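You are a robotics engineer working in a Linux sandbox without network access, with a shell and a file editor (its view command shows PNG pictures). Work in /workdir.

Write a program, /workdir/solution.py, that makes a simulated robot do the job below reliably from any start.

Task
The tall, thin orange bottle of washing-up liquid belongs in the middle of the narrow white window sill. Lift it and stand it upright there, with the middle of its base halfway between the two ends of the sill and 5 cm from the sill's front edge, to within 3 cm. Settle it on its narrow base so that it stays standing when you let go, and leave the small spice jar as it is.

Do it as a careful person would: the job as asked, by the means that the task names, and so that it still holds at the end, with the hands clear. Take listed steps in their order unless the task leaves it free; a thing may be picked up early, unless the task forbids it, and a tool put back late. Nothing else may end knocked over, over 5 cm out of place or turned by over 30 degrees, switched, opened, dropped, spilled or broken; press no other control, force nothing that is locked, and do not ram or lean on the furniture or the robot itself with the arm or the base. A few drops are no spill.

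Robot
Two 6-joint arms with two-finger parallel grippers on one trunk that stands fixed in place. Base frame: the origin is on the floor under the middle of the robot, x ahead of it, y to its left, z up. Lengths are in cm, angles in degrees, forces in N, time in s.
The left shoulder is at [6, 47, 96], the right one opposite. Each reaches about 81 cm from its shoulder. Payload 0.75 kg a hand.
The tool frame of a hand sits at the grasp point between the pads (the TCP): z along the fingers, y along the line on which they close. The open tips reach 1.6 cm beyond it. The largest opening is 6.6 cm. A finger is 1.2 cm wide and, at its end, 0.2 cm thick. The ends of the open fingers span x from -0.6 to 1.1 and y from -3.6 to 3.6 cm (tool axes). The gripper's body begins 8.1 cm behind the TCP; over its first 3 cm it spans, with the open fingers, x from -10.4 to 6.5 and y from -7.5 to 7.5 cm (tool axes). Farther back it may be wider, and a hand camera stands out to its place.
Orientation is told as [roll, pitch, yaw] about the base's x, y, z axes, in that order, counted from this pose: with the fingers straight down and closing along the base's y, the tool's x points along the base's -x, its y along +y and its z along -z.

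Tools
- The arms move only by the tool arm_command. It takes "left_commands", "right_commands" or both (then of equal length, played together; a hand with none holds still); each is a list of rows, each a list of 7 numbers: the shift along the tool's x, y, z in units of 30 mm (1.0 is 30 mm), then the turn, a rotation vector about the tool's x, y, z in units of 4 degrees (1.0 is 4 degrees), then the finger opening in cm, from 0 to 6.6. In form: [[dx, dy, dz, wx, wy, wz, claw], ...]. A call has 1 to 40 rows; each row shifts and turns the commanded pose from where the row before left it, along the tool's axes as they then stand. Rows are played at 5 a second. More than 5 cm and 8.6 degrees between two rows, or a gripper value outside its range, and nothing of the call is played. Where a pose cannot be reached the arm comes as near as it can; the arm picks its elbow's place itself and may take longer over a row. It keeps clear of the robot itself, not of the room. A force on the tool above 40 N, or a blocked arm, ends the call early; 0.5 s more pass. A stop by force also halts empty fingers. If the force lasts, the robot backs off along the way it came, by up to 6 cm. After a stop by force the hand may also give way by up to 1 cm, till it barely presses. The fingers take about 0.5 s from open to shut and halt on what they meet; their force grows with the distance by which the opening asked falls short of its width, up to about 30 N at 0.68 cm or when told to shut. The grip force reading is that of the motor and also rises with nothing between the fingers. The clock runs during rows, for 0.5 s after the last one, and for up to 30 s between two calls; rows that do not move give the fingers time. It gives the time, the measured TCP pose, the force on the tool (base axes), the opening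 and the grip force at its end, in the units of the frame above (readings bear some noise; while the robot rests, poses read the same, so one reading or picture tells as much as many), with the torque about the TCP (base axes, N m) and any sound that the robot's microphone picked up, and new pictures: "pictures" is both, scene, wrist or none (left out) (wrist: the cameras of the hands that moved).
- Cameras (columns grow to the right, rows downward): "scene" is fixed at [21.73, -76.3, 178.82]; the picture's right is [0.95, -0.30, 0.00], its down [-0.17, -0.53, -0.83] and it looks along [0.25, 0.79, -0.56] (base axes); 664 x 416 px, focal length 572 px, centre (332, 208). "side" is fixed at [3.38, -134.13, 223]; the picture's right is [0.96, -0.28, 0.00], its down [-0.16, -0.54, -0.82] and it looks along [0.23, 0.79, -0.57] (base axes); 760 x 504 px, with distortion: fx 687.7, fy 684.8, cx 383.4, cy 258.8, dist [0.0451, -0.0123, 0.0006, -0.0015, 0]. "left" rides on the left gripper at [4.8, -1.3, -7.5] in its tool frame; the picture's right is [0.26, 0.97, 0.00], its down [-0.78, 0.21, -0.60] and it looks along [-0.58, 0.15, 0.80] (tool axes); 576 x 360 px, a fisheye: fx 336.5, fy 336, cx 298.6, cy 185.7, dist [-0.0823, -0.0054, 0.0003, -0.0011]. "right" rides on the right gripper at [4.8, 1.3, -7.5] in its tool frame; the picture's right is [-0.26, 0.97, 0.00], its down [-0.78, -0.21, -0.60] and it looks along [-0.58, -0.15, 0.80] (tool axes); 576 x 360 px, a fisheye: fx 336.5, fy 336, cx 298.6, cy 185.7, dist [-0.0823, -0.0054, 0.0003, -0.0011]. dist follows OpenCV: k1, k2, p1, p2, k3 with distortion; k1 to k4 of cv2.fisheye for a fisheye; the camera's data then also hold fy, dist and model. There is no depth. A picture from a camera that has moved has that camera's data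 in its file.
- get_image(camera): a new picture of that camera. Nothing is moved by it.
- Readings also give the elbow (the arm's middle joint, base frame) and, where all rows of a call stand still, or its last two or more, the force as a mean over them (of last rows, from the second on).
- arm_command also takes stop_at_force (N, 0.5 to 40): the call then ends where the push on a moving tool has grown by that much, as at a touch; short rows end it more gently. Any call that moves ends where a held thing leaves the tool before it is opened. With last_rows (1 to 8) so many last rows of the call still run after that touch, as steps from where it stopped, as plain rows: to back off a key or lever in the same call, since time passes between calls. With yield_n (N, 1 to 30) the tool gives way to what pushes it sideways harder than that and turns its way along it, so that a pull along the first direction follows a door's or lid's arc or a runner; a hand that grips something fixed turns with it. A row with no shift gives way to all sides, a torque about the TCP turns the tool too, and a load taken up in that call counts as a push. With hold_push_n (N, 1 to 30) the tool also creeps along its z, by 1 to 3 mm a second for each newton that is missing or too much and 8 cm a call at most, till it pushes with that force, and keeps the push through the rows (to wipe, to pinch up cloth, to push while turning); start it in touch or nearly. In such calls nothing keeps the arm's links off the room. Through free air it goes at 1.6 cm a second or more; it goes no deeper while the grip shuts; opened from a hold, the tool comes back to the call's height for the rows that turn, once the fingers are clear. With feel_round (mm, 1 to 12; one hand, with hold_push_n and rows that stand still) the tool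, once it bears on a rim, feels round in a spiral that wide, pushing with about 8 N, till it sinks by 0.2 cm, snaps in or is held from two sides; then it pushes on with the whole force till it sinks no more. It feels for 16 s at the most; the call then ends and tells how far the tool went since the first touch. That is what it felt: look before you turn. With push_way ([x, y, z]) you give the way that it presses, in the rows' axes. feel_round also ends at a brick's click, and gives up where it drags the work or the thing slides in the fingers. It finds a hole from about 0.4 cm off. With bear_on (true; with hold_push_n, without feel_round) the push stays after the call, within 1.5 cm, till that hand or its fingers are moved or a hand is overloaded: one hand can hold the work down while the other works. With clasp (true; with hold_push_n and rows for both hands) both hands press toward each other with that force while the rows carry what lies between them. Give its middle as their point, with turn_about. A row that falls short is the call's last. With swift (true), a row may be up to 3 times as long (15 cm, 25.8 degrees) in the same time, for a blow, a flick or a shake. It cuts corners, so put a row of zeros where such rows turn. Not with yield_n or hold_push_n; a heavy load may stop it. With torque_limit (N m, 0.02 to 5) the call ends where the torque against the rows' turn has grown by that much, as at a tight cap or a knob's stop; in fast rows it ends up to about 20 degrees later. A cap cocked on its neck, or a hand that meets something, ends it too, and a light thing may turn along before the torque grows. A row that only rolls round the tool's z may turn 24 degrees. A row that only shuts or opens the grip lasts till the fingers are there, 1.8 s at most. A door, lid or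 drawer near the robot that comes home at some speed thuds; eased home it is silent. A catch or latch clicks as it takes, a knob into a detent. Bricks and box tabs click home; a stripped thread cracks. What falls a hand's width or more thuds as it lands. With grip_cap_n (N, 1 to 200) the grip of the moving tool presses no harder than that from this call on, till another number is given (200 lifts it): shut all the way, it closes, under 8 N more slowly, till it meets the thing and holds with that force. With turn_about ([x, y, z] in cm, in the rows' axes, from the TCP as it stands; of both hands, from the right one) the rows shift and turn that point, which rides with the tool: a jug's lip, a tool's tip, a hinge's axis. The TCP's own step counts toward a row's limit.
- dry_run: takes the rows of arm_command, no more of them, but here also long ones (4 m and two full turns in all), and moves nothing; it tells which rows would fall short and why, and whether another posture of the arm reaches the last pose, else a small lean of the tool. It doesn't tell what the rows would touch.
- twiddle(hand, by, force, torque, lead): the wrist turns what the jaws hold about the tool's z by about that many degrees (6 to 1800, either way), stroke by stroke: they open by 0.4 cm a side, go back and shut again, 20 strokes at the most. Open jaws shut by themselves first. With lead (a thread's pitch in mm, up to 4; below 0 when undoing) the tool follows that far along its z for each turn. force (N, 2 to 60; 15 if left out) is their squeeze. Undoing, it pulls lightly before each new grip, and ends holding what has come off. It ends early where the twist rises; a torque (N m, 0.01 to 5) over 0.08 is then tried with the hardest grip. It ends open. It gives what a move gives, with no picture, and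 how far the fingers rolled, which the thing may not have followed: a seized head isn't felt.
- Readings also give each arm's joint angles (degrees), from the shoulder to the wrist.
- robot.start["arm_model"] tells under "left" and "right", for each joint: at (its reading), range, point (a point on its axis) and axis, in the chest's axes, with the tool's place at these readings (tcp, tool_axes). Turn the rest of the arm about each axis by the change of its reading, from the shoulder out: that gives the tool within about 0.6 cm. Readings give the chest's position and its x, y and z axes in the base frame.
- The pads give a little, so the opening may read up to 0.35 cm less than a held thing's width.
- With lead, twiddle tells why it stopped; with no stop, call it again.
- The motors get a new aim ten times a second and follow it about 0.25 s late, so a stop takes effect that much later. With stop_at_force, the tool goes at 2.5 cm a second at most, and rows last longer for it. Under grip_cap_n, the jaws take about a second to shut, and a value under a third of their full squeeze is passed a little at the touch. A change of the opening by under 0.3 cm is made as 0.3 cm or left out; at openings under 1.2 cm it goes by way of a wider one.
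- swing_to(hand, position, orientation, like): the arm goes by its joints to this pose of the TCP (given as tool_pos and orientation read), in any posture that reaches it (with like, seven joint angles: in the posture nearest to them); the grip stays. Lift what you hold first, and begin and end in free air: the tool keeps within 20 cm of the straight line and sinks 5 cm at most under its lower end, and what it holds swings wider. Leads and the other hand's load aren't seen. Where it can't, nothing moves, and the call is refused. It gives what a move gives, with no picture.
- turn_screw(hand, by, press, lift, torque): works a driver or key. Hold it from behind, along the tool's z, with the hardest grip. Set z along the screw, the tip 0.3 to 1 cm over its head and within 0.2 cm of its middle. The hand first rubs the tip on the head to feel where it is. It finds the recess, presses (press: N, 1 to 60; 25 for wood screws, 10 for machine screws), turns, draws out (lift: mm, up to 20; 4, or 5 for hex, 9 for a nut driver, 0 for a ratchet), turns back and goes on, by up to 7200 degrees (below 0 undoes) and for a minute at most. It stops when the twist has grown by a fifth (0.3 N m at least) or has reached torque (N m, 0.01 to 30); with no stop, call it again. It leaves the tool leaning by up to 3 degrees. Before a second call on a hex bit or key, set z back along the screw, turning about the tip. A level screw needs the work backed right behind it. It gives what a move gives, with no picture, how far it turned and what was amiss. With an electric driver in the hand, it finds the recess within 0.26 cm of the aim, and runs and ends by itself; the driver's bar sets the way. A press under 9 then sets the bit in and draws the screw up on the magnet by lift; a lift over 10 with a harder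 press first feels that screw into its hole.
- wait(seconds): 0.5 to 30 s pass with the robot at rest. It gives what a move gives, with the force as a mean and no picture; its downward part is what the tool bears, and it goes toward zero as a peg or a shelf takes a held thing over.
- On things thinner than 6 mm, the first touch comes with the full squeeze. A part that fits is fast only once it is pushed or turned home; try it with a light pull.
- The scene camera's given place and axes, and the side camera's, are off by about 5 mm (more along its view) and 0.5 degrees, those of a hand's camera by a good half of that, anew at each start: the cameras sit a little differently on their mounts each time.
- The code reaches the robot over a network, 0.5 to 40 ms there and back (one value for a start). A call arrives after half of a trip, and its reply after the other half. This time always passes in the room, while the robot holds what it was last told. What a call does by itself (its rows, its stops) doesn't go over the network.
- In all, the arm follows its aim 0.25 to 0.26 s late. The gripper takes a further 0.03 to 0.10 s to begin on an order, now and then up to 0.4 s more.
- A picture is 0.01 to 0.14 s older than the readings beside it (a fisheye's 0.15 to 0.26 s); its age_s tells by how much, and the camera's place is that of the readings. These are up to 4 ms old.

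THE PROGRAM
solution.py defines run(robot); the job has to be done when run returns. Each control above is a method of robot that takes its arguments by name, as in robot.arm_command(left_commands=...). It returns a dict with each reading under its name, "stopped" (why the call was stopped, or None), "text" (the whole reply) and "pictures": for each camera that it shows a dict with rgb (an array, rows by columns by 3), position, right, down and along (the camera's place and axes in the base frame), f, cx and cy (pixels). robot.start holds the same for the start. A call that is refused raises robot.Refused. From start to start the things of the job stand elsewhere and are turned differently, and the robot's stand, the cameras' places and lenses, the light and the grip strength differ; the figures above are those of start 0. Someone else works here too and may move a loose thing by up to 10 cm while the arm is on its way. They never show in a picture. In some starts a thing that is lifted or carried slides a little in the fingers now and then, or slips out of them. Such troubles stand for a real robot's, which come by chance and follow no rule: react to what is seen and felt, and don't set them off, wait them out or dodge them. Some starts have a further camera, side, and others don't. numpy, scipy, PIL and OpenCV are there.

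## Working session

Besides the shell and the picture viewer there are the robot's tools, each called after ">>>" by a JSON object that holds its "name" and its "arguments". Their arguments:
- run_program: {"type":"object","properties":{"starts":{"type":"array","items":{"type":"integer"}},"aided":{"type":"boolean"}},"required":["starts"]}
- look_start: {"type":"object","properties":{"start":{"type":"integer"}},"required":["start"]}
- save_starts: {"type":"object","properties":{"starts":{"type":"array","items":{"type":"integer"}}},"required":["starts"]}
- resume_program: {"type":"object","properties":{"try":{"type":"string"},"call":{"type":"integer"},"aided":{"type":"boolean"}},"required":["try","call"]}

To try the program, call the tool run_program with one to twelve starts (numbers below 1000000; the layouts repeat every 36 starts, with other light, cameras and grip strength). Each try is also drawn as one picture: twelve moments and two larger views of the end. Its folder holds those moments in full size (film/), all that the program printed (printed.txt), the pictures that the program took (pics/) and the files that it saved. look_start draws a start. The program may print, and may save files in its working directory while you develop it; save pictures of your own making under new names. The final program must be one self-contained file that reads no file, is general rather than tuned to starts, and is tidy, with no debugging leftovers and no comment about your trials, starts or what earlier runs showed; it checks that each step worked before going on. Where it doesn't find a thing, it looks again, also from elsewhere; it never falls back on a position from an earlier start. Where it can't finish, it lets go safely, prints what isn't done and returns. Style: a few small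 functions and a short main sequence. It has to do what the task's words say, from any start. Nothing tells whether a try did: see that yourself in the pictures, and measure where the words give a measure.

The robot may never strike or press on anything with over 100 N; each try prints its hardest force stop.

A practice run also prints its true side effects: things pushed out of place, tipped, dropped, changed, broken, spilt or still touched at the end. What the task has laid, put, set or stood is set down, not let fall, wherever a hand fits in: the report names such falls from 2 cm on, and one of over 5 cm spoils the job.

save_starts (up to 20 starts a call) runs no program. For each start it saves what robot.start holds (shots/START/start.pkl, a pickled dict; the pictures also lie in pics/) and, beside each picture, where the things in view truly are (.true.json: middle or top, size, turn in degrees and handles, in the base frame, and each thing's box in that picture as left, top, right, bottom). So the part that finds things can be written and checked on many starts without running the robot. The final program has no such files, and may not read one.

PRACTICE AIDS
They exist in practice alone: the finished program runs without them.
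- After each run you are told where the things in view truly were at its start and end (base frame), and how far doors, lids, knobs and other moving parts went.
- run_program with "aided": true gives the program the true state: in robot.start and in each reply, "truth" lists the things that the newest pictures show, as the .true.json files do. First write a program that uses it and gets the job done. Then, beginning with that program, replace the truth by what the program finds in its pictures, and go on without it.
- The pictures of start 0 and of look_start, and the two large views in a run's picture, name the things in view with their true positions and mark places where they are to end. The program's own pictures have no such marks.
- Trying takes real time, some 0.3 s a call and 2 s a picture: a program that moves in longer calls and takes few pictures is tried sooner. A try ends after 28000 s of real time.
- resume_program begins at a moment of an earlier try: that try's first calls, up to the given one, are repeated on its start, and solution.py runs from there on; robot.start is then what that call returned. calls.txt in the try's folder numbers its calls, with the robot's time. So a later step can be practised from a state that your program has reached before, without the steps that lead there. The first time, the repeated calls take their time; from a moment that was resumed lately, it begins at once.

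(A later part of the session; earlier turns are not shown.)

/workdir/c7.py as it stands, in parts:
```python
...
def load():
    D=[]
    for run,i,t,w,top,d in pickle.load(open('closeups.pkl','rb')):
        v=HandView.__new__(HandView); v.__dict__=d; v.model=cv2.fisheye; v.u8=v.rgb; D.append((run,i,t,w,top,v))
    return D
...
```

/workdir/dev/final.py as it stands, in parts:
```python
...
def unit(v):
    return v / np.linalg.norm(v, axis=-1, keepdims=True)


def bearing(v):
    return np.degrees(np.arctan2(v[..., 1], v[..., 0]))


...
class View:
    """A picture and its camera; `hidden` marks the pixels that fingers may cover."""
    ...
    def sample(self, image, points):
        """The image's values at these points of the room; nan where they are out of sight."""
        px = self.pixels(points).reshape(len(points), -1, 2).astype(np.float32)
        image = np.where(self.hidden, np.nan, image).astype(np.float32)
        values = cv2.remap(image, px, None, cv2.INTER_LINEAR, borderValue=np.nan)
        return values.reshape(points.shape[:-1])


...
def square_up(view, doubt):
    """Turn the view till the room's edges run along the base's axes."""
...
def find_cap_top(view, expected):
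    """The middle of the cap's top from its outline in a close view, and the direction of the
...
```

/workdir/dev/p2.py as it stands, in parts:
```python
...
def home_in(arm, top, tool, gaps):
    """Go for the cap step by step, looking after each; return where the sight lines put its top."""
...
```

```bash
cd /workdir && ls runs/019_start697/pics | grep png | sed -n 30,60p; ls runs/019_start697/film; ls dev; cat mk.sh; sed -n 305,340p solution.py
```

```text
067_left.png
069_left.png
072_left.png
075_left.png
076_left.png
078_left.png
079_left.png
080_left.png
081_left.png
082_left.png
083_left.png
096_left.png
097_right.png
098_scene.png
099_side.png
101_left.png
103_right.png
104_scene.png
105_side.png
107_left.png
110_right.png
112_scene.png
113_side.png
116_left.png
120_right.png
121_scene.png
122_side.png
124_left.png
127_right.png
129_scene.png
130_side.png
00_0s.png
01_17s.png
02_35s.png
03_47s.png
04_60s.png
05_77s.png
06_101s.png
07_115s.png
08_124s.png
09_139s.png
10_150s.png
11_160s.png
base.py
cam.py
e1.py
e2.py
e3.py
final.py
lines.py
p1.py
p2.py
tail.py
v1.py
v2.py
cd /workdir; cat dev/p1.py dev/p2.py > dev/final.py
if [ "$1" = final ]; then cp dev/final.py solution.py; else cat dev/final.py dev/tail.py > solution.py; fi
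python3 -m py_compile solution.py && wc -l solution.py


def camera_offset(views):
    """By how much a hand's camera sits off its given place (tool axes), told by the fingertips."""
    redness = np.median([(v.rgb[..., 0] + 4) ** 2 / (v.rgb[..., 2] + 4) for v in views], 0)
    redness = cv2.GaussianBlur(redness, (0, 0), 0.8)
    view = views[-1]
    tips = view.tcp + np.array([FINGER_CORNER, FINGER_CORNER * MIRROR]) @ view.tool.T
    seen = [find_finger_corner(redness, near, side) for near, side in zip(view.pixels(tips), (1, -1))]
    fit = least_squares(lambda by: np.r_[(view.pixels(tips - view.tool @ by) - seen).ravel(), by / 0.4], np.zeros(3))
    return fit.x if np.abs(fit.fun).max() < 5 else np.zeros(3)


# ---------------------------------------------------------------- moving

def hand_axes(heading, dip=0.0):
    """The tool's axes for a hand that points this way and this far below the level."""
    return Rotation.from_euler('xyz', [0, dip - 90, heading], degrees=True).as_matrix() @ DOWN


class Arm:
    """One arm. `aim` and `aim_tool` are its commanded pose; `tcp` and `tool` are its true pose,
    which is the one read, corrected for the `bias` of its joints."""

    def __init__(self, robot, side):
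        self.robot, self.side, self.model = robot, side, robot.start['arm_model'][side]
        self.outward = 1 if side == 'left' else -1
        self.shoulder = np.add(self.model['point'][1], robot.start['chest position'])
        self.bias, self.offset, self.claw = np.zeros(7), np.zeros(3), OPEN
        self.note(robot.start)
        self.aim, self.aim_tool = self.read

    def levers(self, joints):
        """How the tool turns and how it shifts for each radian of each joint."""
        axes, points = np.array(self.model['axis']), np.vstack([self.model['point'], self.model['tcp']])
        for j, change in enumerate(np.subtract(joints, self.model['at'])):
```

```bash
cd /workdir && python3 -c "
from PIL import Image
ims=[Image.open(f'runs/019_start697/pics/{n:03d}_left.png').convert('RGB').resize((384,240)) for n in (72,75,76,78,79,80,81,82,83)]
W=Image.new('RGB',(384*3,240*3))
for i,im in enumerate(ims): W.paste(im,(384*(i%3),240*(i//3)))
W.save('/tmp/slip697.png')
"; for n in 075 076 078 079 080 081 082 083; do python3 -c "
import json;d=json.load(open('runs/019_start697/pics/${n}_left.json'));print('$n',d['position'],d.get('age_s'))"; done; grep -l "left the tool\|slid in" runs/*/printed.txt | wc -l; for f in $(grep -l "left the tool\|slid in" runs/*/printed.txt); do echo $f; grep -h "left the tool\|slid in\|Done\|Not done" $f | cut -c1-140; done
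```

```text
075 [35.2, 11.59, 118.99] 0.185
076 [35.26, 11.44, 120.93] 0.185
078 [35.25, 11.36, 121.71] 0.206
079 [35.16, 11.27, 121.51] 0.18
080 [33.98, 11.38, 121.74] 0.178
081 [33.94, 11.42, 121.72] 0.208
082 [33.55, 11.02, 122.71] 0.206
083 [33.41, 10.84, 123.46] 0.202
16
runs/009_start5/printed.txt
Starting over: the left arm was stopped: stopped in row 4 (left hand): the held thing left the tool; the commanded pose is now the measured 
Starting over: the right arm was stopped: stopped in row 3 (right hand): the held thing left the tool; the commanded pose is now the measure
Not done: the bottle was not found standing on the sill.
runs/010_start5/printed.txt
Starting over: the right arm was stopped: stopped in row 1 (right hand): the held thing left the tool; the commanded pose is now the measure
Starting over: the right arm was stopped: stopped in row 2 (right hand): the held thing left the tool; the commanded pose is now the measure
Done: the bottle stands 0.2 cm from its place.
runs/011_start0/printed.txt
Starting over: the left arm was stopped: stopped in row 3 (left hand): the held thing left the tool; the commanded pose is now the measured 
Starting over: the bottle has slid in the fingers.
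Done: the bottle stands 0.5 cm from its place.
runs/011_start5/printed.txt
Starting over: the bottle has slid in the fingers.
Starting over: the left arm was stopped: stopped in row 3 (left hand): the held thing left the tool; the commanded pose is now the measured 
Starting over: the left arm was stopped: stopped in row 2 (left hand): the held thing left the tool; the commanded pose is now the measured 
Starting over: the left arm was stopped: stopped in row 1 (left hand): the held thing left the tool; the commanded pose is now the measured 
Starting over: the bottle has slid in the fingers.
Starting over: the bottle has slid in the fingers.
Starting over: the bottle has slid in the fingers.
Done: the bottle stands 0.5 cm from its place.
runs/012_start24/printed.txt
Starting over: the bottle has slid in the fingers.
Done: the bottle stands 0.1 cm from its place.
runs/013_start30/printed.txt
Starting over: the bottle has slid in the fingers.
Done: the bottle stands 0.6 cm from its place.
runs/015_start31/printed.txt
Starting over: the left arm was stopped: stopped in row 1 (left hand): the held thing left the tool; the commanded pose is now the measured 
Done: the bottle stands 0.4 cm from its place.
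runs/015_start6/printed.txt
Starting over: the left arm was stopped: stopped in row 3 (left hand): the held thing left the tool; the commanded pose is now the measured 
Starting over: the left arm was stopped: stopped in row 4 (left hand): the held thing left the tool; the commanded pose is now the measured 
Done: the bottle stands 0.3 cm from its place.
runs/016_start30/printed.txt
Starting over: the left arm was stopped: stopped in row 2 (left hand): the held thing left the tool; the commanded pose is now the measured 
Done: the bottle stands 0.7 cm from its place.
runs/016_start6/printed.txt
Starting over: the bottle has slid in the fingers.
Starting over: the bottle has slid in the fingers.
Done: the bottle stands 0.4 cm from its place.
runs/017_start11/printed.txt
Starting over: the bottle has slid in the fingers.
Not done: the left hand could not be drawn back.
runs/017_start7/printed.txt
Starting over: the right arm was stopped: stopped in row 3 (right hand): the held thing left the tool; the commanded pose is now the measure
Done: the bottle stands 0.3 cm from its place.
runs/018_start256/printed.txt
Starting over: the left arm was stopped: stopped in row 3 (left hand): the held thing left the tool; the commanded pose is now the measured 
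Starting over: the left arm was stopped: stopped in row 3 (left hand): the held thing left the tool; the commanded pose is now the measured 
Done: the bottle stands 0.2 cm from its place.
runs/018_start413/printed.txt
Starting over: the bottle has slid in the fingers.
Done: the bottle stands 0.6 cm from its place.
runs/019_start697/printed.txt
Starting over: the left arm was stopped: stopped in row 1 (left hand): the held thing left the tool; the commanded pose is now the measured 
Not done: the bottle was not found standing on the sill.
runs/019_start959/printed.txt
Starting over: the left arm was stopped: stopped in row 1 (left hand): the held thing left the tool; the commanded pose is now the measured 
Done: the bottle stands 0.2 cm from its place.
```

View /tmp/slip697.png

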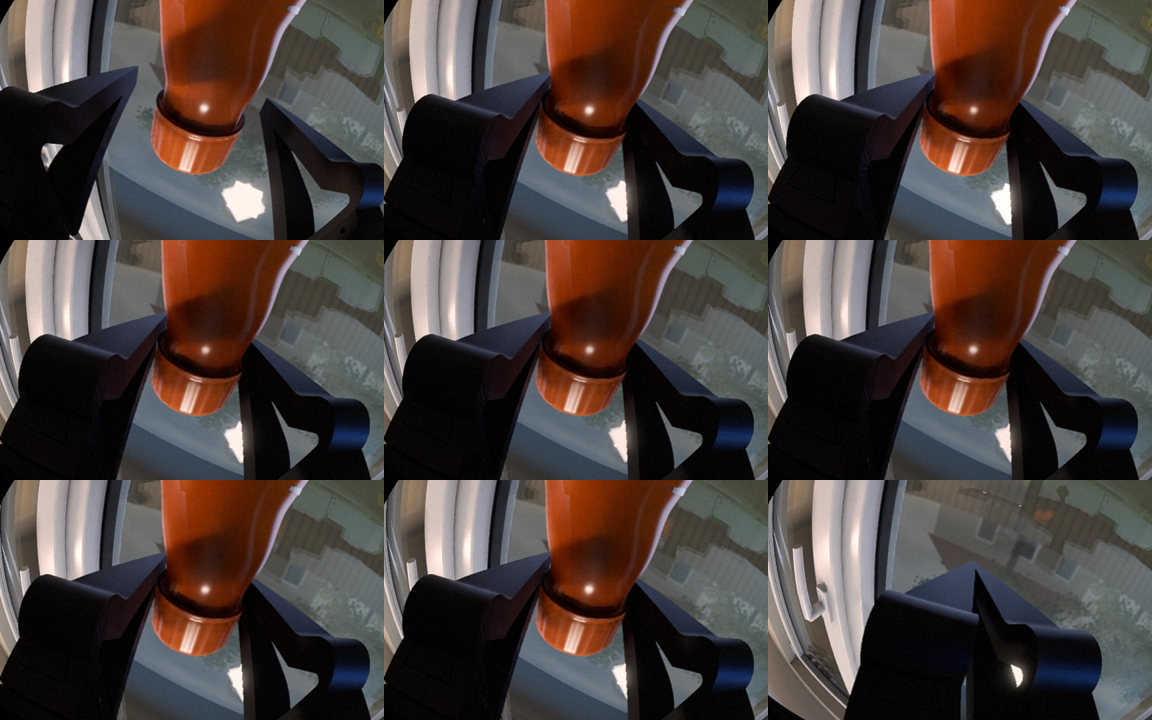

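```bash
cd /workdir && for r in 006 007 008 009 010 011 012 013 015 016 017 018; do f=$(ls -d runs/${r}_* | head -1); echo "== $f ($(ls -d runs/${r}_* | wc -l))"; grep -n "^LIFT\|^GRIP\|^LONGEST\|^BOTTLE_H\|^CARRY" $f/solution.py | cut -c1-150; done; cat dev/tail.py; ls; ls runs/009_start5
```

```text
== runs/006_start36 (8)
== runs/007_start0 (3)
19:LIFT = 3.0
23:BOTTLE_HEIGHT, BOTTLE_RADIUS, CAP_RADIUS = 22.6, 3.9, 1.95
24:GRIP_BELOW_TOP = 1.3
== runs/008_start0 (3)
19:LIFT = 3.0
23:BOTTLE_HEIGHT, BOTTLE_RADIUS, CAP_RADIUS = 22.6, 3.9, 1.95
24:GRIP_BELOW_TOP = 1.3
== runs/009_start1 (10)
19:LIFT, LEAST_LIFT = 3.0, 1.7
23:BOTTLE_HEIGHT, BOTTLE_RADIUS, CAP_RADIUS = 22.6, 3.9, 1.95
24:GRIP_BELOW_TOP = 1.5
== runs/010_start28 (3)
19:LIFT, LEAST_LIFT = 3.0, 1.7
23:BOTTLE_HEIGHT, BOTTLE_RADIUS, CAP_RADIUS = 22.6, 3.9, 1.75
24:GRIP_BELOW_TOP = 1.5
== runs/011_start0 (4)
20:LIFT, LEAST_LIFT = 3.0, 1.7
24:BOTTLE_HEIGHT, BOTTLE_RADIUS, CAP_RADIUS = 22.6, 3.9, 1.75
25:GRIP_BELOW_TOP, MOST_SLIDE = 2.1, 0.7
== runs/012_start11 (12)
20:LIFT, LEAST_LIFT = 3.0, 1.7
21:LONGEST_STEP = 4.0
25:BOTTLE_HEIGHT, BOTTLE_RADIUS, CAP_RADIUS = 22.6, 3.9, 1.75
26:GRIP_BELOW_TOP, MOST_SLIDE = 2.1, 0.7
== runs/013_start11 (3)
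20:LIFT, LEAST_LIFT = 3.0, 1.7
21:LONGEST_STEP = 4.0
25:BOTTLE_HEIGHT, BOTTLE_RADIUS, CAP_RADIUS = 22.6, 3.9, 1.75
26:GRIP_BELOW_TOP, GRIP_LEEWAY = 2.1, 0.9
== runs/015_start21 (12)
20:LIFT, LEAST_LIFT = 3.0, 1.7
21:LONGEST_STEP = 4.0
25:BOTTLE_HEIGHT, BOTTLE_RADIUS, CAP_RADIUS = 22.6, 3.9, 1.75
26:GRIP_BELOW_TOP, GRIP_LEEWAY = 2.1, 0.9
== runs/016_start11 (3)
21:LIFT, LEAST_LIFT = 3.0, 1.7
22:LONGEST_STEP = 4.0
26:BOTTLE_HEIGHT, BOTTLE_RADIUS, CAP_RADIUS = 22.6, 3.9, 1.75
27:GRIP_BELOW_TOP, GRIP_LEEWAY = 2.1, 0.9
== runs/017_start11 (2)
21:LIFT, LEAST_LIFT = 3.0, 1.7
22:LONGEST_STEP, DETOUR = 4.0, 10.0
26:BOTTLE_HEIGHT, BOTTLE_RADIUS, CAP_RADIUS = 22.6, 3.9, 1.75
27:GRIP_BELOW_TOP, GRIP_LEEWAY = 2.1, 0.9
== runs/018_start108 (12)
21:LIFT, LEAST_LIFT = 3.0, 1.7
22:LONGEST_STEP = 4.0
26:BOTTLE_HEIGHT, BOTTLE_RADIUS, CAP_RADIUS = 22.6, 3.9, 1.9
27:GRIP_BELOW_TOP, GRIP_LEEWAY = 2.1, 0.9


# ---- development wrapper
import pickle as _pickle, sys as _sys
_LOG, _OUT = [], open('out.txt', 'w')
np.set_printoptions(suppress=True, precision=2, linewidth=220)
def _say(*a): print(*a, file=_OUT, flush=True)
def _stack():
    f, names = _sys._getframe(2), []
    while f is not None and f.f_code.co_name != '_main':
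        n = f.f_code.co_name
        if n[0] not in '<_' and n not in ('play', 'run', 'inner', 'move_bottle'): names.append(n)
        f = f.f_back
    return '.'.join(names[::-1])
class _Proxy:
    def __init__(s, r): s._r = r; s.start = r.start; s.Refused = r.Refused
    def __getattr__(s, n):
        def inner(**k):
            tag = _stack()
            if tag.startswith(('clear_hand.steer', 'clear_hand.grip')) and 'truth' in s.start: k['pictures'] = 'both'
            r = getattr(s._r, n)(**k); _LOG.append((tag, r))
            t = [(x['centre'], x['yaw'], x['tilt']) for x in r.get('truth', []) if x['name'].startswith('wash')] if r.get('pictures') else ''
            if n == 'arm_command':
                side = 'left' if 'left_commands' in k else 'right'; a = _sys._getframe(1).f_locals['self']
                if not tag.startswith(('survey', 'locate', 'grasp.steer', 'grasp.move', 'grasp.draw')) or r['stopped']:
                    _say(len(_LOG) - 1, tag, side[0], 't', r['clock'], 'tcp', a.true_pose(r)[0].round(1), 'sag', round(r[side + '_tool_pos'][2] - a.aim[2], 1), 'tilt', round(np.degrees(np.arccos(-a.true_pose(r)[1][2, 0])), 1), 'F', round(np.linalg.norm(r[side + '_force'])), 'w', r[side + '_width'], round(r[side + '_gripper_force']), 'q', np.delete(r[side + '_joint angles'], 2).round().astype(int), r['stopped'] or '', t)
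            elif t: _say(len(_LOG) - 1, tag, n, t)
            return r
        return inner
def _watch(name, show):
    f = globals()[name]
    def inner(*a, **k):
        r = f(*a, **k); _say('  >>', name, show(r, a)); return r
    globals()[name] = inner
_watch('camera_offset', lambda r, a: r)
_watch('find_front_edge', lambda r, a: r)
_watch('find_ends', lambda r, a: r and (np.array(r), round(r[1] - r[0], 1)))
_g = Arm.gauge
def _gauge(a, r): _g(a, r); _say('  >> bias', np.degrees(a.bias).round(1))
Arm.gauge = _gauge
_watch('survey', lambda r, a: r)
_watch('find_lid', lambda r, a: (r[0], len(r[1])))
_watch('locate', lambda r, a: r)
_watch('plan', lambda r, a: (round(r.cost, 2), r.arm.side, r.spots[0], r.spots[-1], len(r.spots)))
_watch('find_cap_top', lambda r, a: None if r is None else (r[0], (r[0] - a[0].tcp) @ a[0].tool))
_watch('cap_depth', lambda r, a: round(r, 2))
_run = run
def _main(robot): _run(robot)
def run(robot):
    _LOG.append(('start', robot.start))
    try: _main(_Proxy(robot))
    finally: _pickle.dump(_LOG, open('log.pkl', 'wb'))
__pycache__
a1.py
a2.py
a3.py
a4.py
a5.py
a6.py
a7.py
a8.py
a9.py
b1.py
b2.py
c1.py
c2.py
c3.py
c4.py
c5.py
c6.py
c7.py
c8.py
closeups.pkl
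d1.py
d2.py
d3.py
d4.py
d5.py
dev
lg.sh
mk.sh
mont.py
off.py
ov.py
pics
plantest.py
plantest2.py
runs
shots
solution.py
sq.py
start0
summ.py
tips.py
view
views.pkl
vote.py
wv.py
calls.txt
film
film.png
log.pkl
out.txt
pics
printed.txt
solution.py
```

View /workdir/runs/009_start5/film.png

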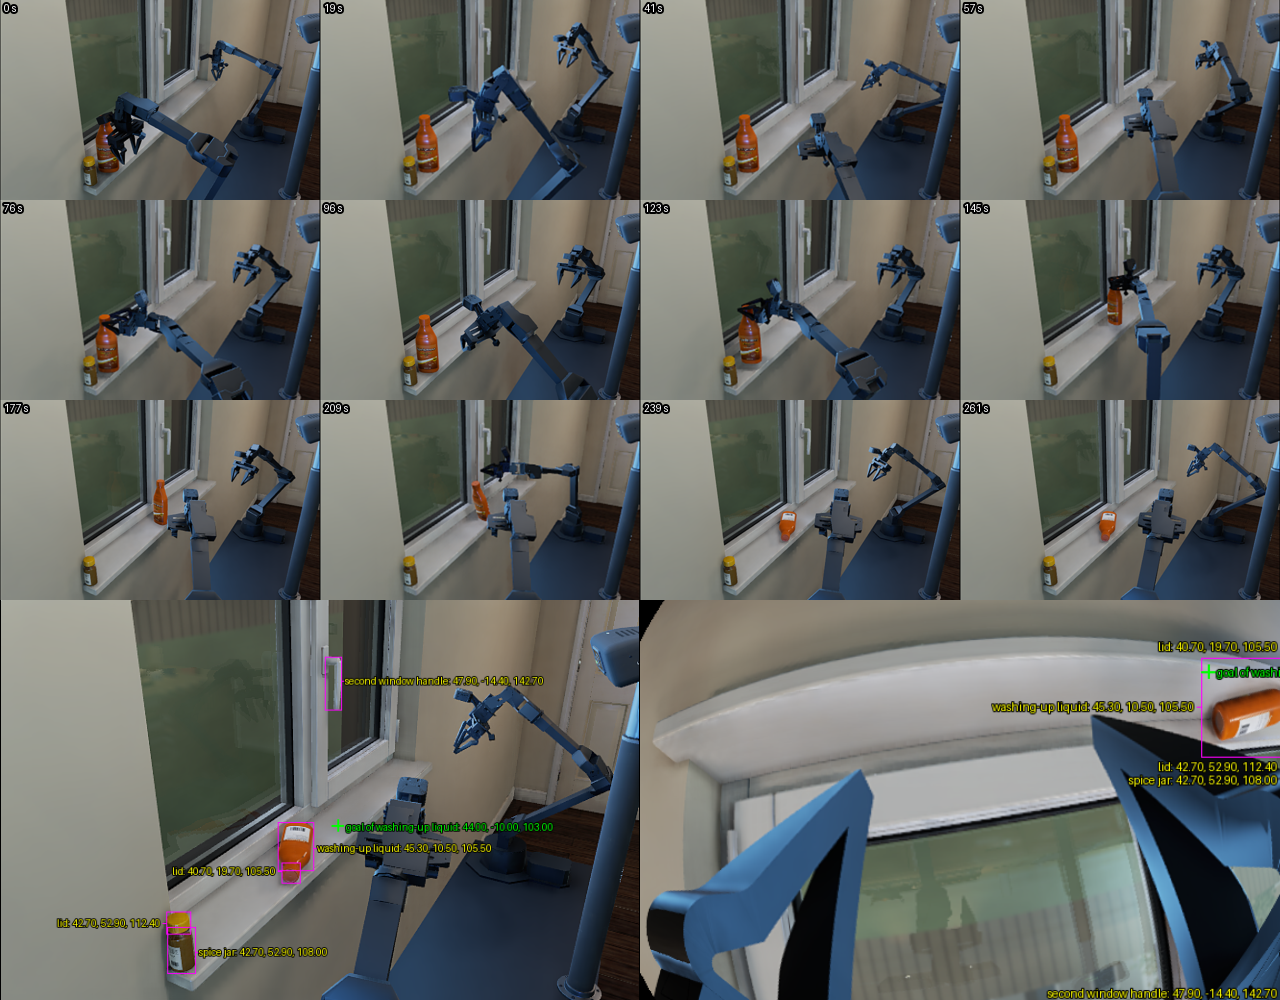

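```bash
cd /workdir && cp solution.py dev/good_018.py && cp dev/p1.py dev/p1_018.py && cp dev/p2.py dev/p2_018.py && for d in 011_start0 015_start31 015_start6 016_start30 017_start7; do echo "== $d"; grep -B2 -A1 "left the tool" runs/$d/out.txt | grep -v cap_depth | sed 's/; the commanded pose is now the measured one//; s/stopped in row/ROW/' | cut -c1-230; done; cat runs/019_start697/pics/098_scene.json | head -c 600; ls shots | head -50 | tr '\n' ' '
```

```text
== 011_start0
87 carry.look l t 101.6 tcp [ 55.4  13.8 126.5] sag -1.2 tilt 0.3 F 21 w 3.57 30 q [ 45  12  74 -84  35  83]  [([55.1, 13.5, 117.2], -19.0, 0)]
88 carry.steer.move l t 103.3 tcp [ 54.7  11.6 127.2] sag -0.3 tilt 1.1 F 6 w 0.0 23 q [ 47  13  71 -84  35  83] ROW 3 (left hand): the held thing left the tool 
89 clear_hand.grip l t 105.4 tcp [ 54.7  11.7 127.2] sag -0.0 tilt 1.0 F 1 w 6.6 0 q [ 47  13  71 -83  34  82]  
== 015_start31
56 carry.steer.move l t 76.0 tcp [ 43.7  20.1 125.8] sag -1.2 tilt 0.8 F 19 w 3.45 28 q [ 51 -13 104 -89  38  88]  [([42.6, 19.8, 116.2], 8.0, 1)]
57 carry.steer.move l t 77.8 tcp [ 43.6  20.1 127.1] sag -0.7 tilt 0.4 F 4 w 0.0 22 q [ 51 -13 103 -89  38  87] ROW 1 (left hand): the held thing left the tool [([43.4, 19.7, 114.1], 9.0, 0)]
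58 clear_hand.grip l t 79.9 tcp [ 43.6  20.1 127.1] sag 0.0 tilt 0.4 F 2 w 6.57 0 q [ 51 -13 103 -89  38  87]  [([43.4, 19.7, 114.1], 9.0, 0)]
== 015_start6
61 carry.steer.move l t 80.4 tcp [ 44.7  15.4 126.1] sag -2.1 tilt 0.7 F 19 w 3.51 34 q [ 51  -6  97 -86  39  90]  [([44.2, 15.6, 116.5], -113.0, 1)]
62 carry.steer.move l t 82.3 tcp [ 42.6  16.3 128. ] sag -0.9 tilt 1.5 F 1 w 0.0 26 q [ 53 -11  99 -86  39  90] ROW 3 (left hand): the held thing left the tool [([43.3, 15.7, 114.2], -114.0, 1)]
63 clear_hand.grip l t 84.1 tcp [ 42.6  16.3 128. ] sag 0.0 tilt 1.5 F 4 w 6.59 0 q [ 53 -11  99 -86  39  90]  [([43.2, 15.8, 114.1], -114.0, 0)]
--
104 carry.steer.move l t 133.7 tcp [ 40.5   5.2 126.6] sag -0.9 tilt 0.1 F 21 w 3.53 33 q [ 61   1  88 -85  37  89]  [([40.1, 5.3, 116.9], -124.0, 0)]
105 carry.steer.move l t 135.8 tcp [ 40.3   1.9 127.7] sag 0.1 tilt 0.6 F 8 w 0.0 26 q [ 63   6  80 -82  36  85] ROW 4 (left hand): the held thing left the tool [([40.3, 2.4, 114.2], -125.0, 0)]
106 clear_hand.grip l t 137.6 tcp [ 40.3   1.9 127.6] sag -0.0 tilt 0.5 F 3 w 6.59 0 q [ 63   6  80 -81  36  85]  [([40.3, 2.4, 114.2], -125.0, 0)]
== 016_start30
103 carry.steer.move l t 135.9 tcp [ 44.8   4.2 127.2] sag -1.4 tilt 0.3 F 25 w 3.48 27 q [ 58   8  78 -82  35  82]  [([43.8, 4.6, 117.4], -161.0, 1)]
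104 carry.steer.move l t 137.7 tcp [ 44.5   2.8 128. ] sag -0.4 tilt 1.1 F 8 w 0.0 19 q [ 59  10  75 -81  34  80] ROW 2 (left hand): the held thing left the tool [([43.8, 3.2, 114.2], -161.0, 1)]
105 clear_hand.grip l t 139.9 tcp [ 44.5   2.8 128. ] sag -0.1 tilt 0.9 F 10 w 6.58 0 q [ 59  10  75 -80  34  80]  [([43.8, 3.0, 114.2], -161.0, 0)]
== 017_start7
128 carry.steer.move r t 156.0 tcp [ 44.2  -0.6 125.4] sag -3.4 tilt 1.0 F 25 w 3.54 33 q [ 62  12  75 -82  34  84]  [([44.0, -1.1, 115.8], -116.0, 1)]
129 carry.steer.move r t 158.0 tcp [ 43.7  -3.4 128.4] sag -1.6 tilt 1.5 F 8 w 0.0 25 q [ 61   7  77 -83  34  84] ROW 3 (right hand): the held thing left the tool [([43.8, -3.0, 114.2], -117.0, 1)]
130 clear_hand.grip r t 159.8 tcp [ 43.7  -3.4 128.4] sag -0.0 tilt 1.4 F 9 w 6.59 0 q [ 61   7  77 -83  34  84]  [([44.1, -3.0, 114.2], -117.0, 0)]
{"position": [20.2, -81.6, 170.36], "right": [0.995, -0.1004, 0.0], "down": [-0.0467, -0.4631, -0.885], "along": [0.0888, 0.8806, -0.4655], "f": 571.5, "cx": 332.0, "cy": 208.0, "age_s": 0.106}0 1 10 11 12 13 14 15 16 17 18 19 2 20 21 22 23 24 25 26 27 28 29 3 30 31 32 33 34 35 4 5 6 7 8 9 
```

```bash
cd /workdir && python3 -c "
import pickle,json,glob
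s=pickle.load(open('shots/0/start.pkl','rb'))
m=s['arm_model']['left']
for k,v in m.items(): print(k,v)
f=glob.glob('shots/0/pics/*scene*.true.json')[0]
for t in json.load(open(f)): print(t)
" 2>&1 | cut -c1-600
```

```text
at [0.01, -19.22, 0.0, 90.73, -0.1, 108.85, 0.05]
range [[-175.0, 175.0], [-104.0, 70.0], [0.0, 0.0], [2.0, 178.0], [-175.0, 175.0], [-105.0, 126.0], [-175.0, 175.0]]
point [[6.0, 47.0, -4.8], [6.0, 47.0, 0.0], [6.0, 47.0, 0.0], [1.75, 47.0, 30.29], [20.72, 47.0, 36.63], [30.2, 46.99, 39.8], [30.13, 47.01, 29.33]]
axis [[0.0, 0.0, -1.0], [0.0002, 1.0, 0.0], [0.0, 0.0, 0.0], [0.0002, 1.0, 0.0], [-0.9484, 0.0002, -0.3171], [-0.0003, 1.0, 0.0017], [0.0063, -0.0017, 1.0]]
slides [False, False, False, False, False, False, False]
tcp [30.08, 47.03, 19.83]
tool_axes [[-1.0, -0.002, 0.0055], [-0.002, 1.0, 0.0017], [-0.0055, 0.0017, -1.0]]
time_s
things
```

```bash
cd /workdir && python3 -c "
import json,glob
f=glob.glob('shots/0/pics/*scene*.true.json')[0]
for t in json.load(open(f))['things']: print(t)
" 2>&1 | cut -c1-500; python3 -c "
from PIL import Image
ims=[Image.open(f'/workdir/runs/019_start697/pics/{n}.png').convert('RGB') for n in ('096_left','097_right','098_scene','099_side')]
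W=Image.new('RGB',(1424,864))
W.paste(ims[0],(0,0));W.paste(ims[1],(664,0));W.paste(ims[2],(0,360));W.paste(ims[3],(664,360))
W.save('/tmp/lie.png')"
```

```text
{'name': 'washing-up liquid', 'centre': [58.4, 21.5, 114.1], 'size': [7.8, 5.0, 22.3], 'yaw': -11.0, 'tilt': 0, 'foot_top_z': [103.0, 125.3], 'box': [337, 154, 374, 237]}
{'name': 'fourth window sill', 'top': [55.0, -25.0, 103.0], 'size': [128.8, 11.5], 'yaw': -90.0}
{'name': 'lid', 'centre': [53.0, 32.9, 112.4], 'size': [3.9, 3.9, 1.8], 'yaw': 90.0, 'tilt': 0, 'foot_top_z': [111.5, 113.3], 'box': [308, 167, 325, 182]}
{'name': 'spice jar', 'centre': [53.0, 32.9, 108.0], 'size': [4.3, 4.3, 10.0], 'yaw': 90.0, 'tilt': 0, 'foot_top_z': [103.0, 113.0], 'box': [308, 179, 326, 213]}
{'name': 'lid', 'centre': [58.4, 21.5, 124.4], 'size': [4.0, 4.0, 2.4], 'yaw': -11.0, 'tilt': 0, 'foot_top_z': [123.2, 125.6], 'box': [347, 137, 367, 156]}
{'name': 'second window handle', 'centre': [57.9, -29.4, 142.7], 'handles': [[57.1, -29.4, 138.8]], 'moves': 'turns', 'axis': [-1.0, 0.0, 0.0], 'pivot': [61.3, -29.4, 146.8], 'now': 0.0, 'shut_open': [0.0, 90.0], 'box': [484, 158, 535, 259]}
```

View /tmp/lie.png

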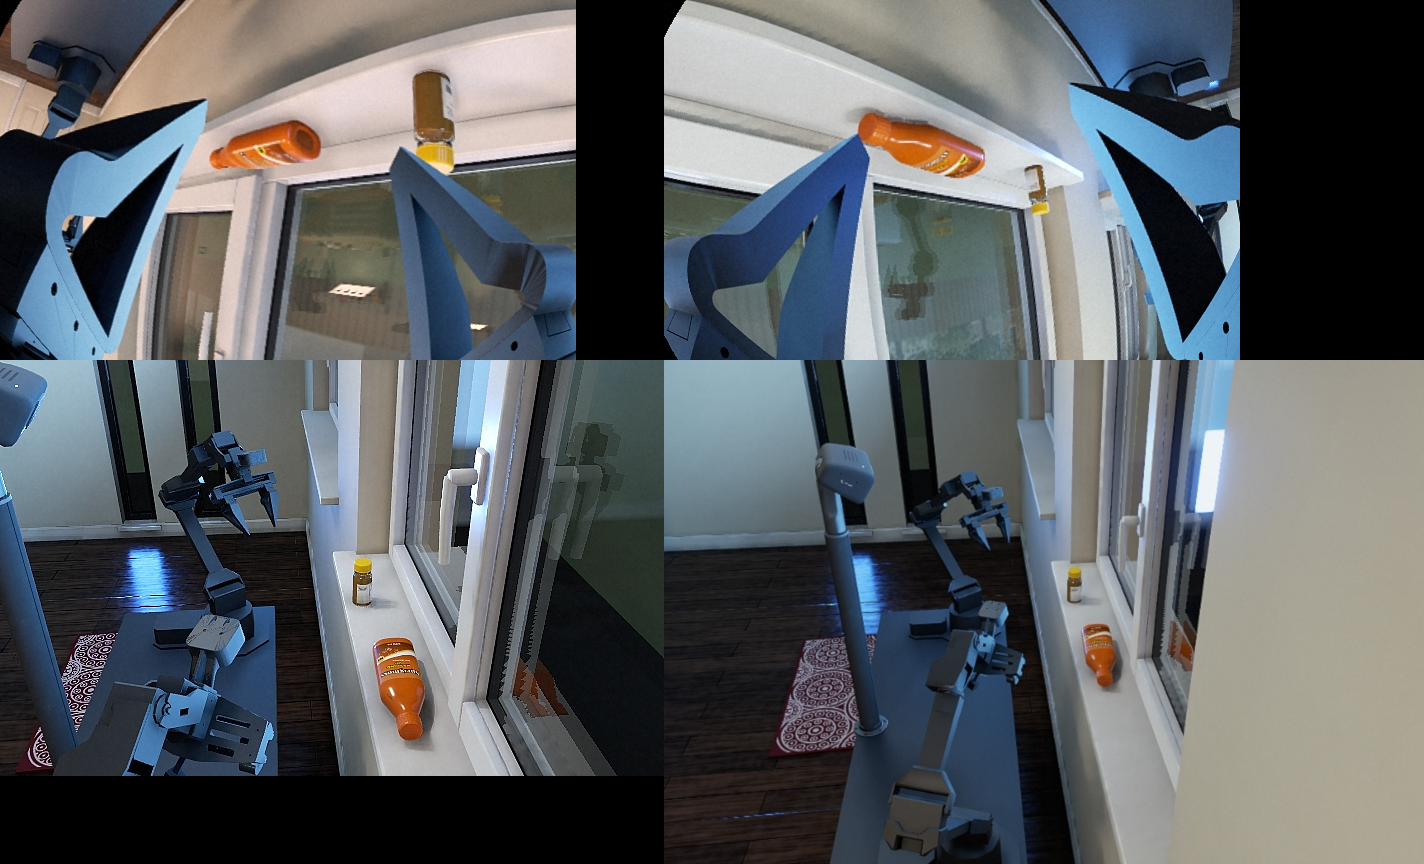

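```bash
cd /workdir && for d in 011_start0 011_start5 012_start24 013_start30 016_start6 017_start11; do echo "== $d"; grep -a "cap_depth\|carry\.\|left the tool" runs/$d/out.txt | awk '/cap_depth/{printf "d%s ",$3; next} {match($0,/\[\(\[.*/); s=substr($0,RSTART); n=split(s,a,","); if ($0 ~ /left the tool/) printf "LOST\n"; else if (n>2) printf "(z%s) ", substr(a[3],2,5)} END{print ""}' | cut -c1-1500; done
```

```text
== 011_start0
(z114.2) d2.0 (z116.1) d1.99 (z117.1) d1.94 (z116.8) d1.94 (z115.8) d1.93 (z117.1) d1.98 (z117.4) d1.99 (z117.2) d1.97 (z117.1) d1.97 (z118.4) d2.03 (z117.0) d2.0 (z117.3) d2.01 (z117.2) d1.92 LOST
(z114.2) d1.82 (z114.2) d0.54 (z114.2) d2.0 (z116.2) d1.97 (z116.7) d1.96 (z116.9) d2.01 (z117.2) d2.01 (z117.6) d2.02 (z117.2) d2.02 (z116.9) d2.03 (z117.3) d2.13 (z116.9) d2.08 (z116.4) d2.15 (z116.1) d2.19 (z114.2) d1.93 (z114.6) d1.94 (z115.0) d1.99 (z115.5) d2.03 (z115.3) d1.98 (z115.6) d1.95 (z117.2) d1.97 (z117.5) d1.92 (z117.3) d1.94 (z117.6) d1.96 (z117.6) d1.94 (z117.5) d1.97 (z117.5) d1.9 (z117.3) d1.95 
== 011_start5
(z114.2) d1.99 (z114.6) d0.51 (z114.2) d1.92 (z116.5) d1.99 (z117.0) d1.97 (z117.1) d1.9 (z117.1) d2.0 (z117.3) d1.97 (z117.2) d1.98 (z117.1) d1.98 LOST
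(z114.2) d1.98 (z116.5) d2.02 (z116.8) d2.04 (z117.0) d2.02 (z117.3) d2.02 LOST
(z114.2) d2.07 (z116.4) d2.01 (z116.8) d2.05 (z117.0) d2.03 (z117.3) d2.05 (z117.5) d2.03 (z117.0) d2.07 (z117.2) d2.06 (z117.1) d2.0 (z117.1) d1.98 LOST
(z114.2) d1.85 (z116.3) d1.91 (z116.7) d1.93 (z117.2) d1.9 (z117.3) d1.97 (z117.4) d1.97 (z117.1) d1.98 (z117.1) d2.03 (z117.2) d2.0 (z117.1) d2.02 (z117.1) d2.07 (z117.0) d2.05 (z117.0) d2.04 (z114.2) d2.15 (z114.2) d0.5 (z114.2) d2.14 (z116.0) d2.15 (z114.2) d-0.41 (z114.2) d2.29 (z114.4) d0.7 (z114.2) d2.11 (z116.2) d2.1 (z116.3) d2.06 (z116.4) d2.12 (z116.3) d2.08 (z117.4) d2.08 (z117.3) d2.1 (z117.4) d2.1 (z117.2) d2.07 (z117.1) d2.02 
== 012_start24
(z114.2) d2.08 (z114.2) d0.41 (z114.2) d2.32 (z116.3) d2.33 (z116.4) d2.31 (z117.0) d2.32 (z117.9) d2.37 (z117.1) d2.32 (z117.2) d2.31 (z117.1) d2.33 (z117.0) d2.34 (z117.0) d2.38 (z114.2) d2.12 (z116.1) d2.11 (z116.4) d2.09 (z115.8) d2.06 (z116.9) d2.08 (z117.4) d2.11 (z117.4) d2.16 (z117.4) d2.15 (z117.4) d2.18 (z117.6) d2.12 (z117.5) d2.12 (z117.4) d2.15 (z117.3) d2.07 
== 013_start30
d2.25 (z114.2) d1.87 (z114.2) d1.08 d2.28 (z116.1) d2.27 (z116.4) d2.27 (z116.4) d2.31 (z116.1) d2.27 (z117.1) d2.27 (z117.5) d2.24 (z117.4) d2.28 (z117.4) d2.19 (z117.5) d2.2 (z117.7) d2.26 (z117.5) d2.22 (z117.2) d2.22 (z117.1) d2.21 d2.15 (z116.2) d2.16 (z116.8) d2.17 (z117.5) d2.1 (z117.1) d2.14 (z117.2) d2.1 (z117.3) d2.11 
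== 016_start6
d1.98 (z115.9) d1.95 (z114.2) d-0.49 d2.28 (z114.9) d1.07 d1.89 (z116.1) d1.92 (z116.5) d1.98 (z116.6) d1.94 (z117.6) d2.0 (z117.3) d1.94 (z117.2) d1.97 (z117.3) d1.87 (z117.7) d1.91 (z117.0) d1.89 (z116.9) d1.9 (z117.0) d1.94 (z117.1) d1.92 (z116.8) d1.97 (z117.0) d1.96 (z116.9) d1.97 (z116.6) d2.0 (z116.6) d2.03 
== 017_start11
d2.07 (z116.0) d2.03 (z116.6) d2.05 (z116.8) d2.05 (z117.2) d2.07 (z117.4) d2.0 (z117.1) d2.02 (z117.5) d2.01 (z117.3) d2.03 (z117.3) d2.06 (z117.4) d2.1 (z117.8) d2.02 (z117.1) d2.05 (z117.3) d2.07 (z117.1) d2.08 (z117.2) d2.2 (z117.3) d2.15 (z117.2) d1.77 (z117.2) d1.02 
```

```bash
cd /workdir && cat > prof.py <<'E'
import pickle,json,glob,sys,numpy as np,cv2
sys.path.insert(0,'dev')
import good_018 as S
from PIL import Image
# rectify close-ups onto the vertical plane through the bottle's axis, seen in a few runs
tiles=[]
for d in ('015_start31','016_start30','017_start7','015_start6','011_start0'):
    L=pickle.load(open(f'runs/{d}/log.pkl','rb'))
    c=[r for t,r in L if t.startswith('grasp.home_in.look')]
    r=c[2]; side=[k for k in r['pictures'] if k in('left','right')][0]
    v=S.square_up(S.View(r['pictures'][side]),0.06)
    t=[x for x in r['truth'] if x['name'].startswith('wash')][0]
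    top,way=S.find_cap_top(v,np.array(t['centre'])+[0,0,11.5])
    s=S.unit(np.cross(top-v.pos,[0,0,1]))
    u,h=np.meshgrid(np.arange(-5,5,.04),np.arange(1,-11,-.04))
    P=top+u[...,None]*s+h[...,None]*[0,0,1]
    im=np.stack([np.nan_to_num(v.sample(v.rgb[...,i],P)) for i in range(3)],-1).astype(np.uint8).copy()
    for k in range(0,11): cv2.line(im,(0,25+25*k),(250,25+25*k),(0,255,0),1)
    for k in range(1,10): cv2.line(im,(25*k,0),(25*k,300),(0,160,255),1) if k in(3,7) else 0
    cv2.putText(im,'%d'%((t['yaw']-S.bearing(s)+90)%180-90),(2,15),0,.5,(255,255,255))
    tiles.append(im)
Image.fromarray(np.hstack(tiles)).save('/tmp/prof.png')
E
python3 prof.py
```

```text
Traceback (most recent call last):
  File "/workdir/prof.py", line 10, in <module>
    r=c[2]; side=[k for k in r['pictures'] if k in('left','right')][0]
      ~^^^
IndexError: list index out of range
```

View /tmp/prof.png

```text
The path /tmp/prof.png does not exist. Please provide a valid path.
```

```bash
cd /workdir && python3 - <<'E'
import pickle
L=pickle.load(open('runs/015_start31/log.pkl','rb'))
print([(t,list(r.get('pictures',{}) or {})) for t,r in L if t.startswith('grasp')][:16])
E
sed -i "s/c=\[r for t,r in L if t.startswith('grasp.home_in.look')\]/c=[r for t,r in L if t.startswith('grasp') and r.get('pictures')]/" prof.py; python3 prof.py
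```

```text
[('grasp.draw_in.move', []), ('grasp.move', []), ('grasp.steer.move', []), ('grasp.look', ['left']), ('grasp.steer.move', []), ('grasp.look', ['left']), ('grasp.steer.move', []), ('grasp.look', ['left']), ('grasp.steer.move', []), ('grasp.look', ['left']), ('grasp.steer.move', []), ('grasp.look', ['left']), ('grasp.steer.move', []), ('grasp.grip', []), ('grasp.look', ['left']), ('grasp.draw_in.move', [])]
```

View /tmp/prof.png

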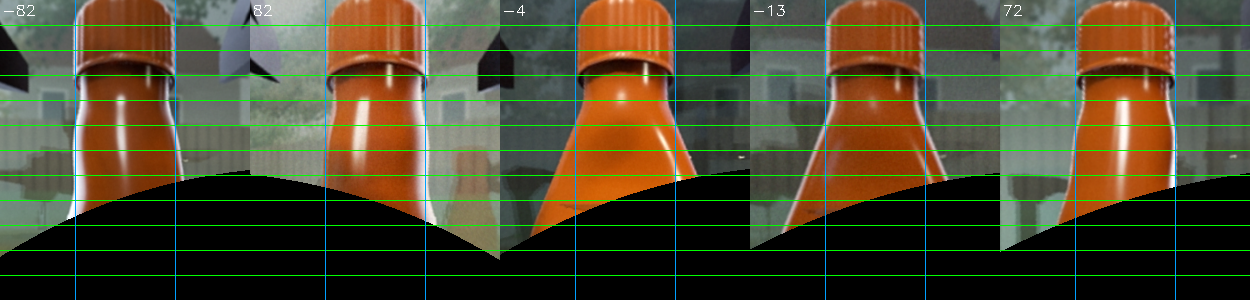

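```bash
cd /workdir && sed -i 's/^GRIP_BELOW_TOP, GRIP_LEEWAY = 2.1, 0.9/GRIP_BELOW_TOP, GRIP_LEEWAY = 3.1, 0.9/' dev/p1.py && sh mk.sh && grep -n "^GRIP" solution.py && cat > dep.sh <<'E'
for d in "$@"; do echo "== $d"; grep -a "cap_depth\|carry\.\|left the tool" $d/out.txt | awk '/cap_depth/{printf "d%s ",$3; next} {match($0,/\[\(\[.*/); s=substr($0,RSTART); n=split(s,a,","); t=a[5]; gsub(/[^0-9]/,"",t); if ($0 ~ /left the tool/) printf "LOST\n"; else if (n>2) printf "(%.1f t%s) ", substr(a[3],2,5)-114.1, t} END{print ""}' | cut -c1-1200; done
E
```

```text
704 solution.py
27:GRIP_BELOW_TOP, GRIP_LEEWAY = 3.1, 0.9
```

>>> {"name": "run_program", "arguments": {"starts": [697,5,6,256], "aided": true}}

```text
start 697: the program ran to its end; ended at 127 s after 103 calls; force stops 0; side effects: none; picture: runs/020_start697/film.png
truly, at the start (base frame, cm): washing-up liquid middle [42.1, 10.0, 114.1], turned -173.0 degrees; lid middle [38.0, 28.1, 112.4], turned 90.0 degrees; spice jar middle [38.0, 28.1, 108.0], turned 90.0 degrees; lid middle [42.1, 10.0, 124.4], turned -173.0 degrees; second window handle middle [42.9, -14.4, 142.7], turned to 0.0 degrees (shut 0.0, open 90.0)
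truly, at the end (base frame, cm): washing-up liquid middle [39.0, -9.9, 114.1], turned 169.0 degrees; fourth window sill top [40.0, -10.0, 103.0], turned -90.0 degrees; lid middle [38.0, 28.1, 112.4], turned 90.0 degrees; spice jar middle [38.0, 28.1, 108.0], turned 90.0 degrees; lid middle [39.0, -9.9, 124.4], turned 169.0 degrees; second window handle middle [42.9, -14.4, 142.7], turned to 0.0 degrees (shut 0.0, open 90.0)
truly, parts that move: second window handle turns from 0 (shut) to 90 (open) degrees: 0 at the start, 0 to 0 on the way, 0 at the end
Done: the bottle stands 0.2 cm from its place.

start 5: the program ran to its end; ended at 187 s after 145 calls; force stops 0; side effects: none; picture: runs/020_start5/film.png
truly, at the start (base frame, cm): washing-up liquid middle [42.3, 43.6, 114.1], turned -150.0 degrees; fourth window sill top [45.0, -10.0, 103.0], turned -90.0 degrees; lid middle [42.7, 52.9, 112.4], turned 90.0 degrees; lid middle [42.3, 43.6, 124.4], turned -150.0 degrees; spice jar middle [42.7, 52.9, 108.0], turned 90.0 degrees
truly, at the end (base frame, cm): washing-up liquid middle [43.5, -9.9, 114.1], turned 148.0 degrees; fourth window sill top [45.0, -10.0, 103.0], turned -90.0 degrees; lid middle [43.5, -9.9, 124.4], turned 148.0 degrees; lid middle [42.7, 52.9, 112.4], turned 90.0 degrees; spice jar middle [42.7, 52.9, 108.0], turned 90.0 degrees; second window handle middle [47.9, -14.4, 142.7], turned to 0.0 degrees (shut 0.0, open 90.0)
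truly, parts that move: second window handle turns from 0 (shut) to 90 (open) degrees: 0 at the start, 0 to 0 on the way, 0 at the end
Starting over: the bottle has slid in the fingers.
Done: the bottle stands 0.4 cm from its place.

start 6: the program ran to its end; ended at 124 s after 99 calls; force stops 0; side effects: none; picture: runs/020_start6/film.png
truly, at the start (base frame, cm): washing-up liquid middle [45.5, 16.1, 114.1], turned -112.0 degrees; fourth window sill top [40.0, -10.0, 103.0], turned -90.0 degrees; lid middle [43.2, 35.0, 112.4], turned 90.0 degrees; spice jar middle [43.2, 35.0, 108.0], turned 90.0 degrees; lid middle [45.5, 16.1, 124.4], turned -112.0 degrees; second window handle middle [42.9, -14.4, 142.7], turned to 0.0 degrees (shut 0.0, open 90.0)
truly, at the end (base frame, cm): washing-up liquid middle [38.6, -10.4, 114.2], turned -144.0 degrees; fourth window sill top [40.0, -10.0, 103.0], turned -90.0 degrees; lid middle [43.2, 35.0, 112.4], turned 90.0 degrees; lid middle [38.6, -10.4, 124.4], turned -144.0 degrees; spice jar middle [43.2, 35.0, 108.0], turned 90.0 degrees; second window handle middle [42.9, -14.4, 142.7], turned to 0.0 degrees (shut 0.0, open 90.0)
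truly, parts that move: second window handle turns from 0 (shut) to 90 (open) degrees: 0 at the start, 0 to 0 on the way, 0 at the end
Done: the bottle stands 0.6 cm from its place.

start 256: the program ran to its end; ended at 187 s after 142 calls; force stops 0; side effects: none; picture: runs/020_start256/film.png
truly, at the start (base frame, cm): washing-up liquid middle [41.7, 32.7, 114.1], turned -149.0 degrees; fourth window sill top [40.0, -10.0, 103.0], turned -90.0 degrees; lid middle [38.0, 42.5, 112.4], turned 90.0 degrees; spice jar middle [38.0, 42.5, 108.0], turned 90.0 degrees; lid middle [41.7, 32.7, 124.4], turned -148.0 degrees; second window handle middle [42.9, -14.4, 142.7], turned to 0.0 degrees (shut 0.0, open 90.0)
truly, at the end (base frame, cm): washing-up liquid middle [39.6, -10.1, 114.1], turned 171.0 degrees; fourth window sill top [40.0, -10.0, 103.0], turned -90.0 degrees; lid middle [38.0, 42.5, 112.4], turned 90.0 degrees; spice jar middle [38.0, 42.5, 108.0], turned 90.0 degrees; lid middle [39.6, -10.1, 124.4], turned 171.0 degrees; second window handle middle [42.9, -14.4, 142.7], turned to 0.0 degrees (shut 0.0, open 90.0)
truly, parts that move: second window handle turns from 0 (shut) to 90 (open) degrees: 0 at the start, 0 to 0 on the way, 0 at the end
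Starting over: the bottle has slid in the fingers.
Done: the bottle stands 0.9 cm from its place.
```

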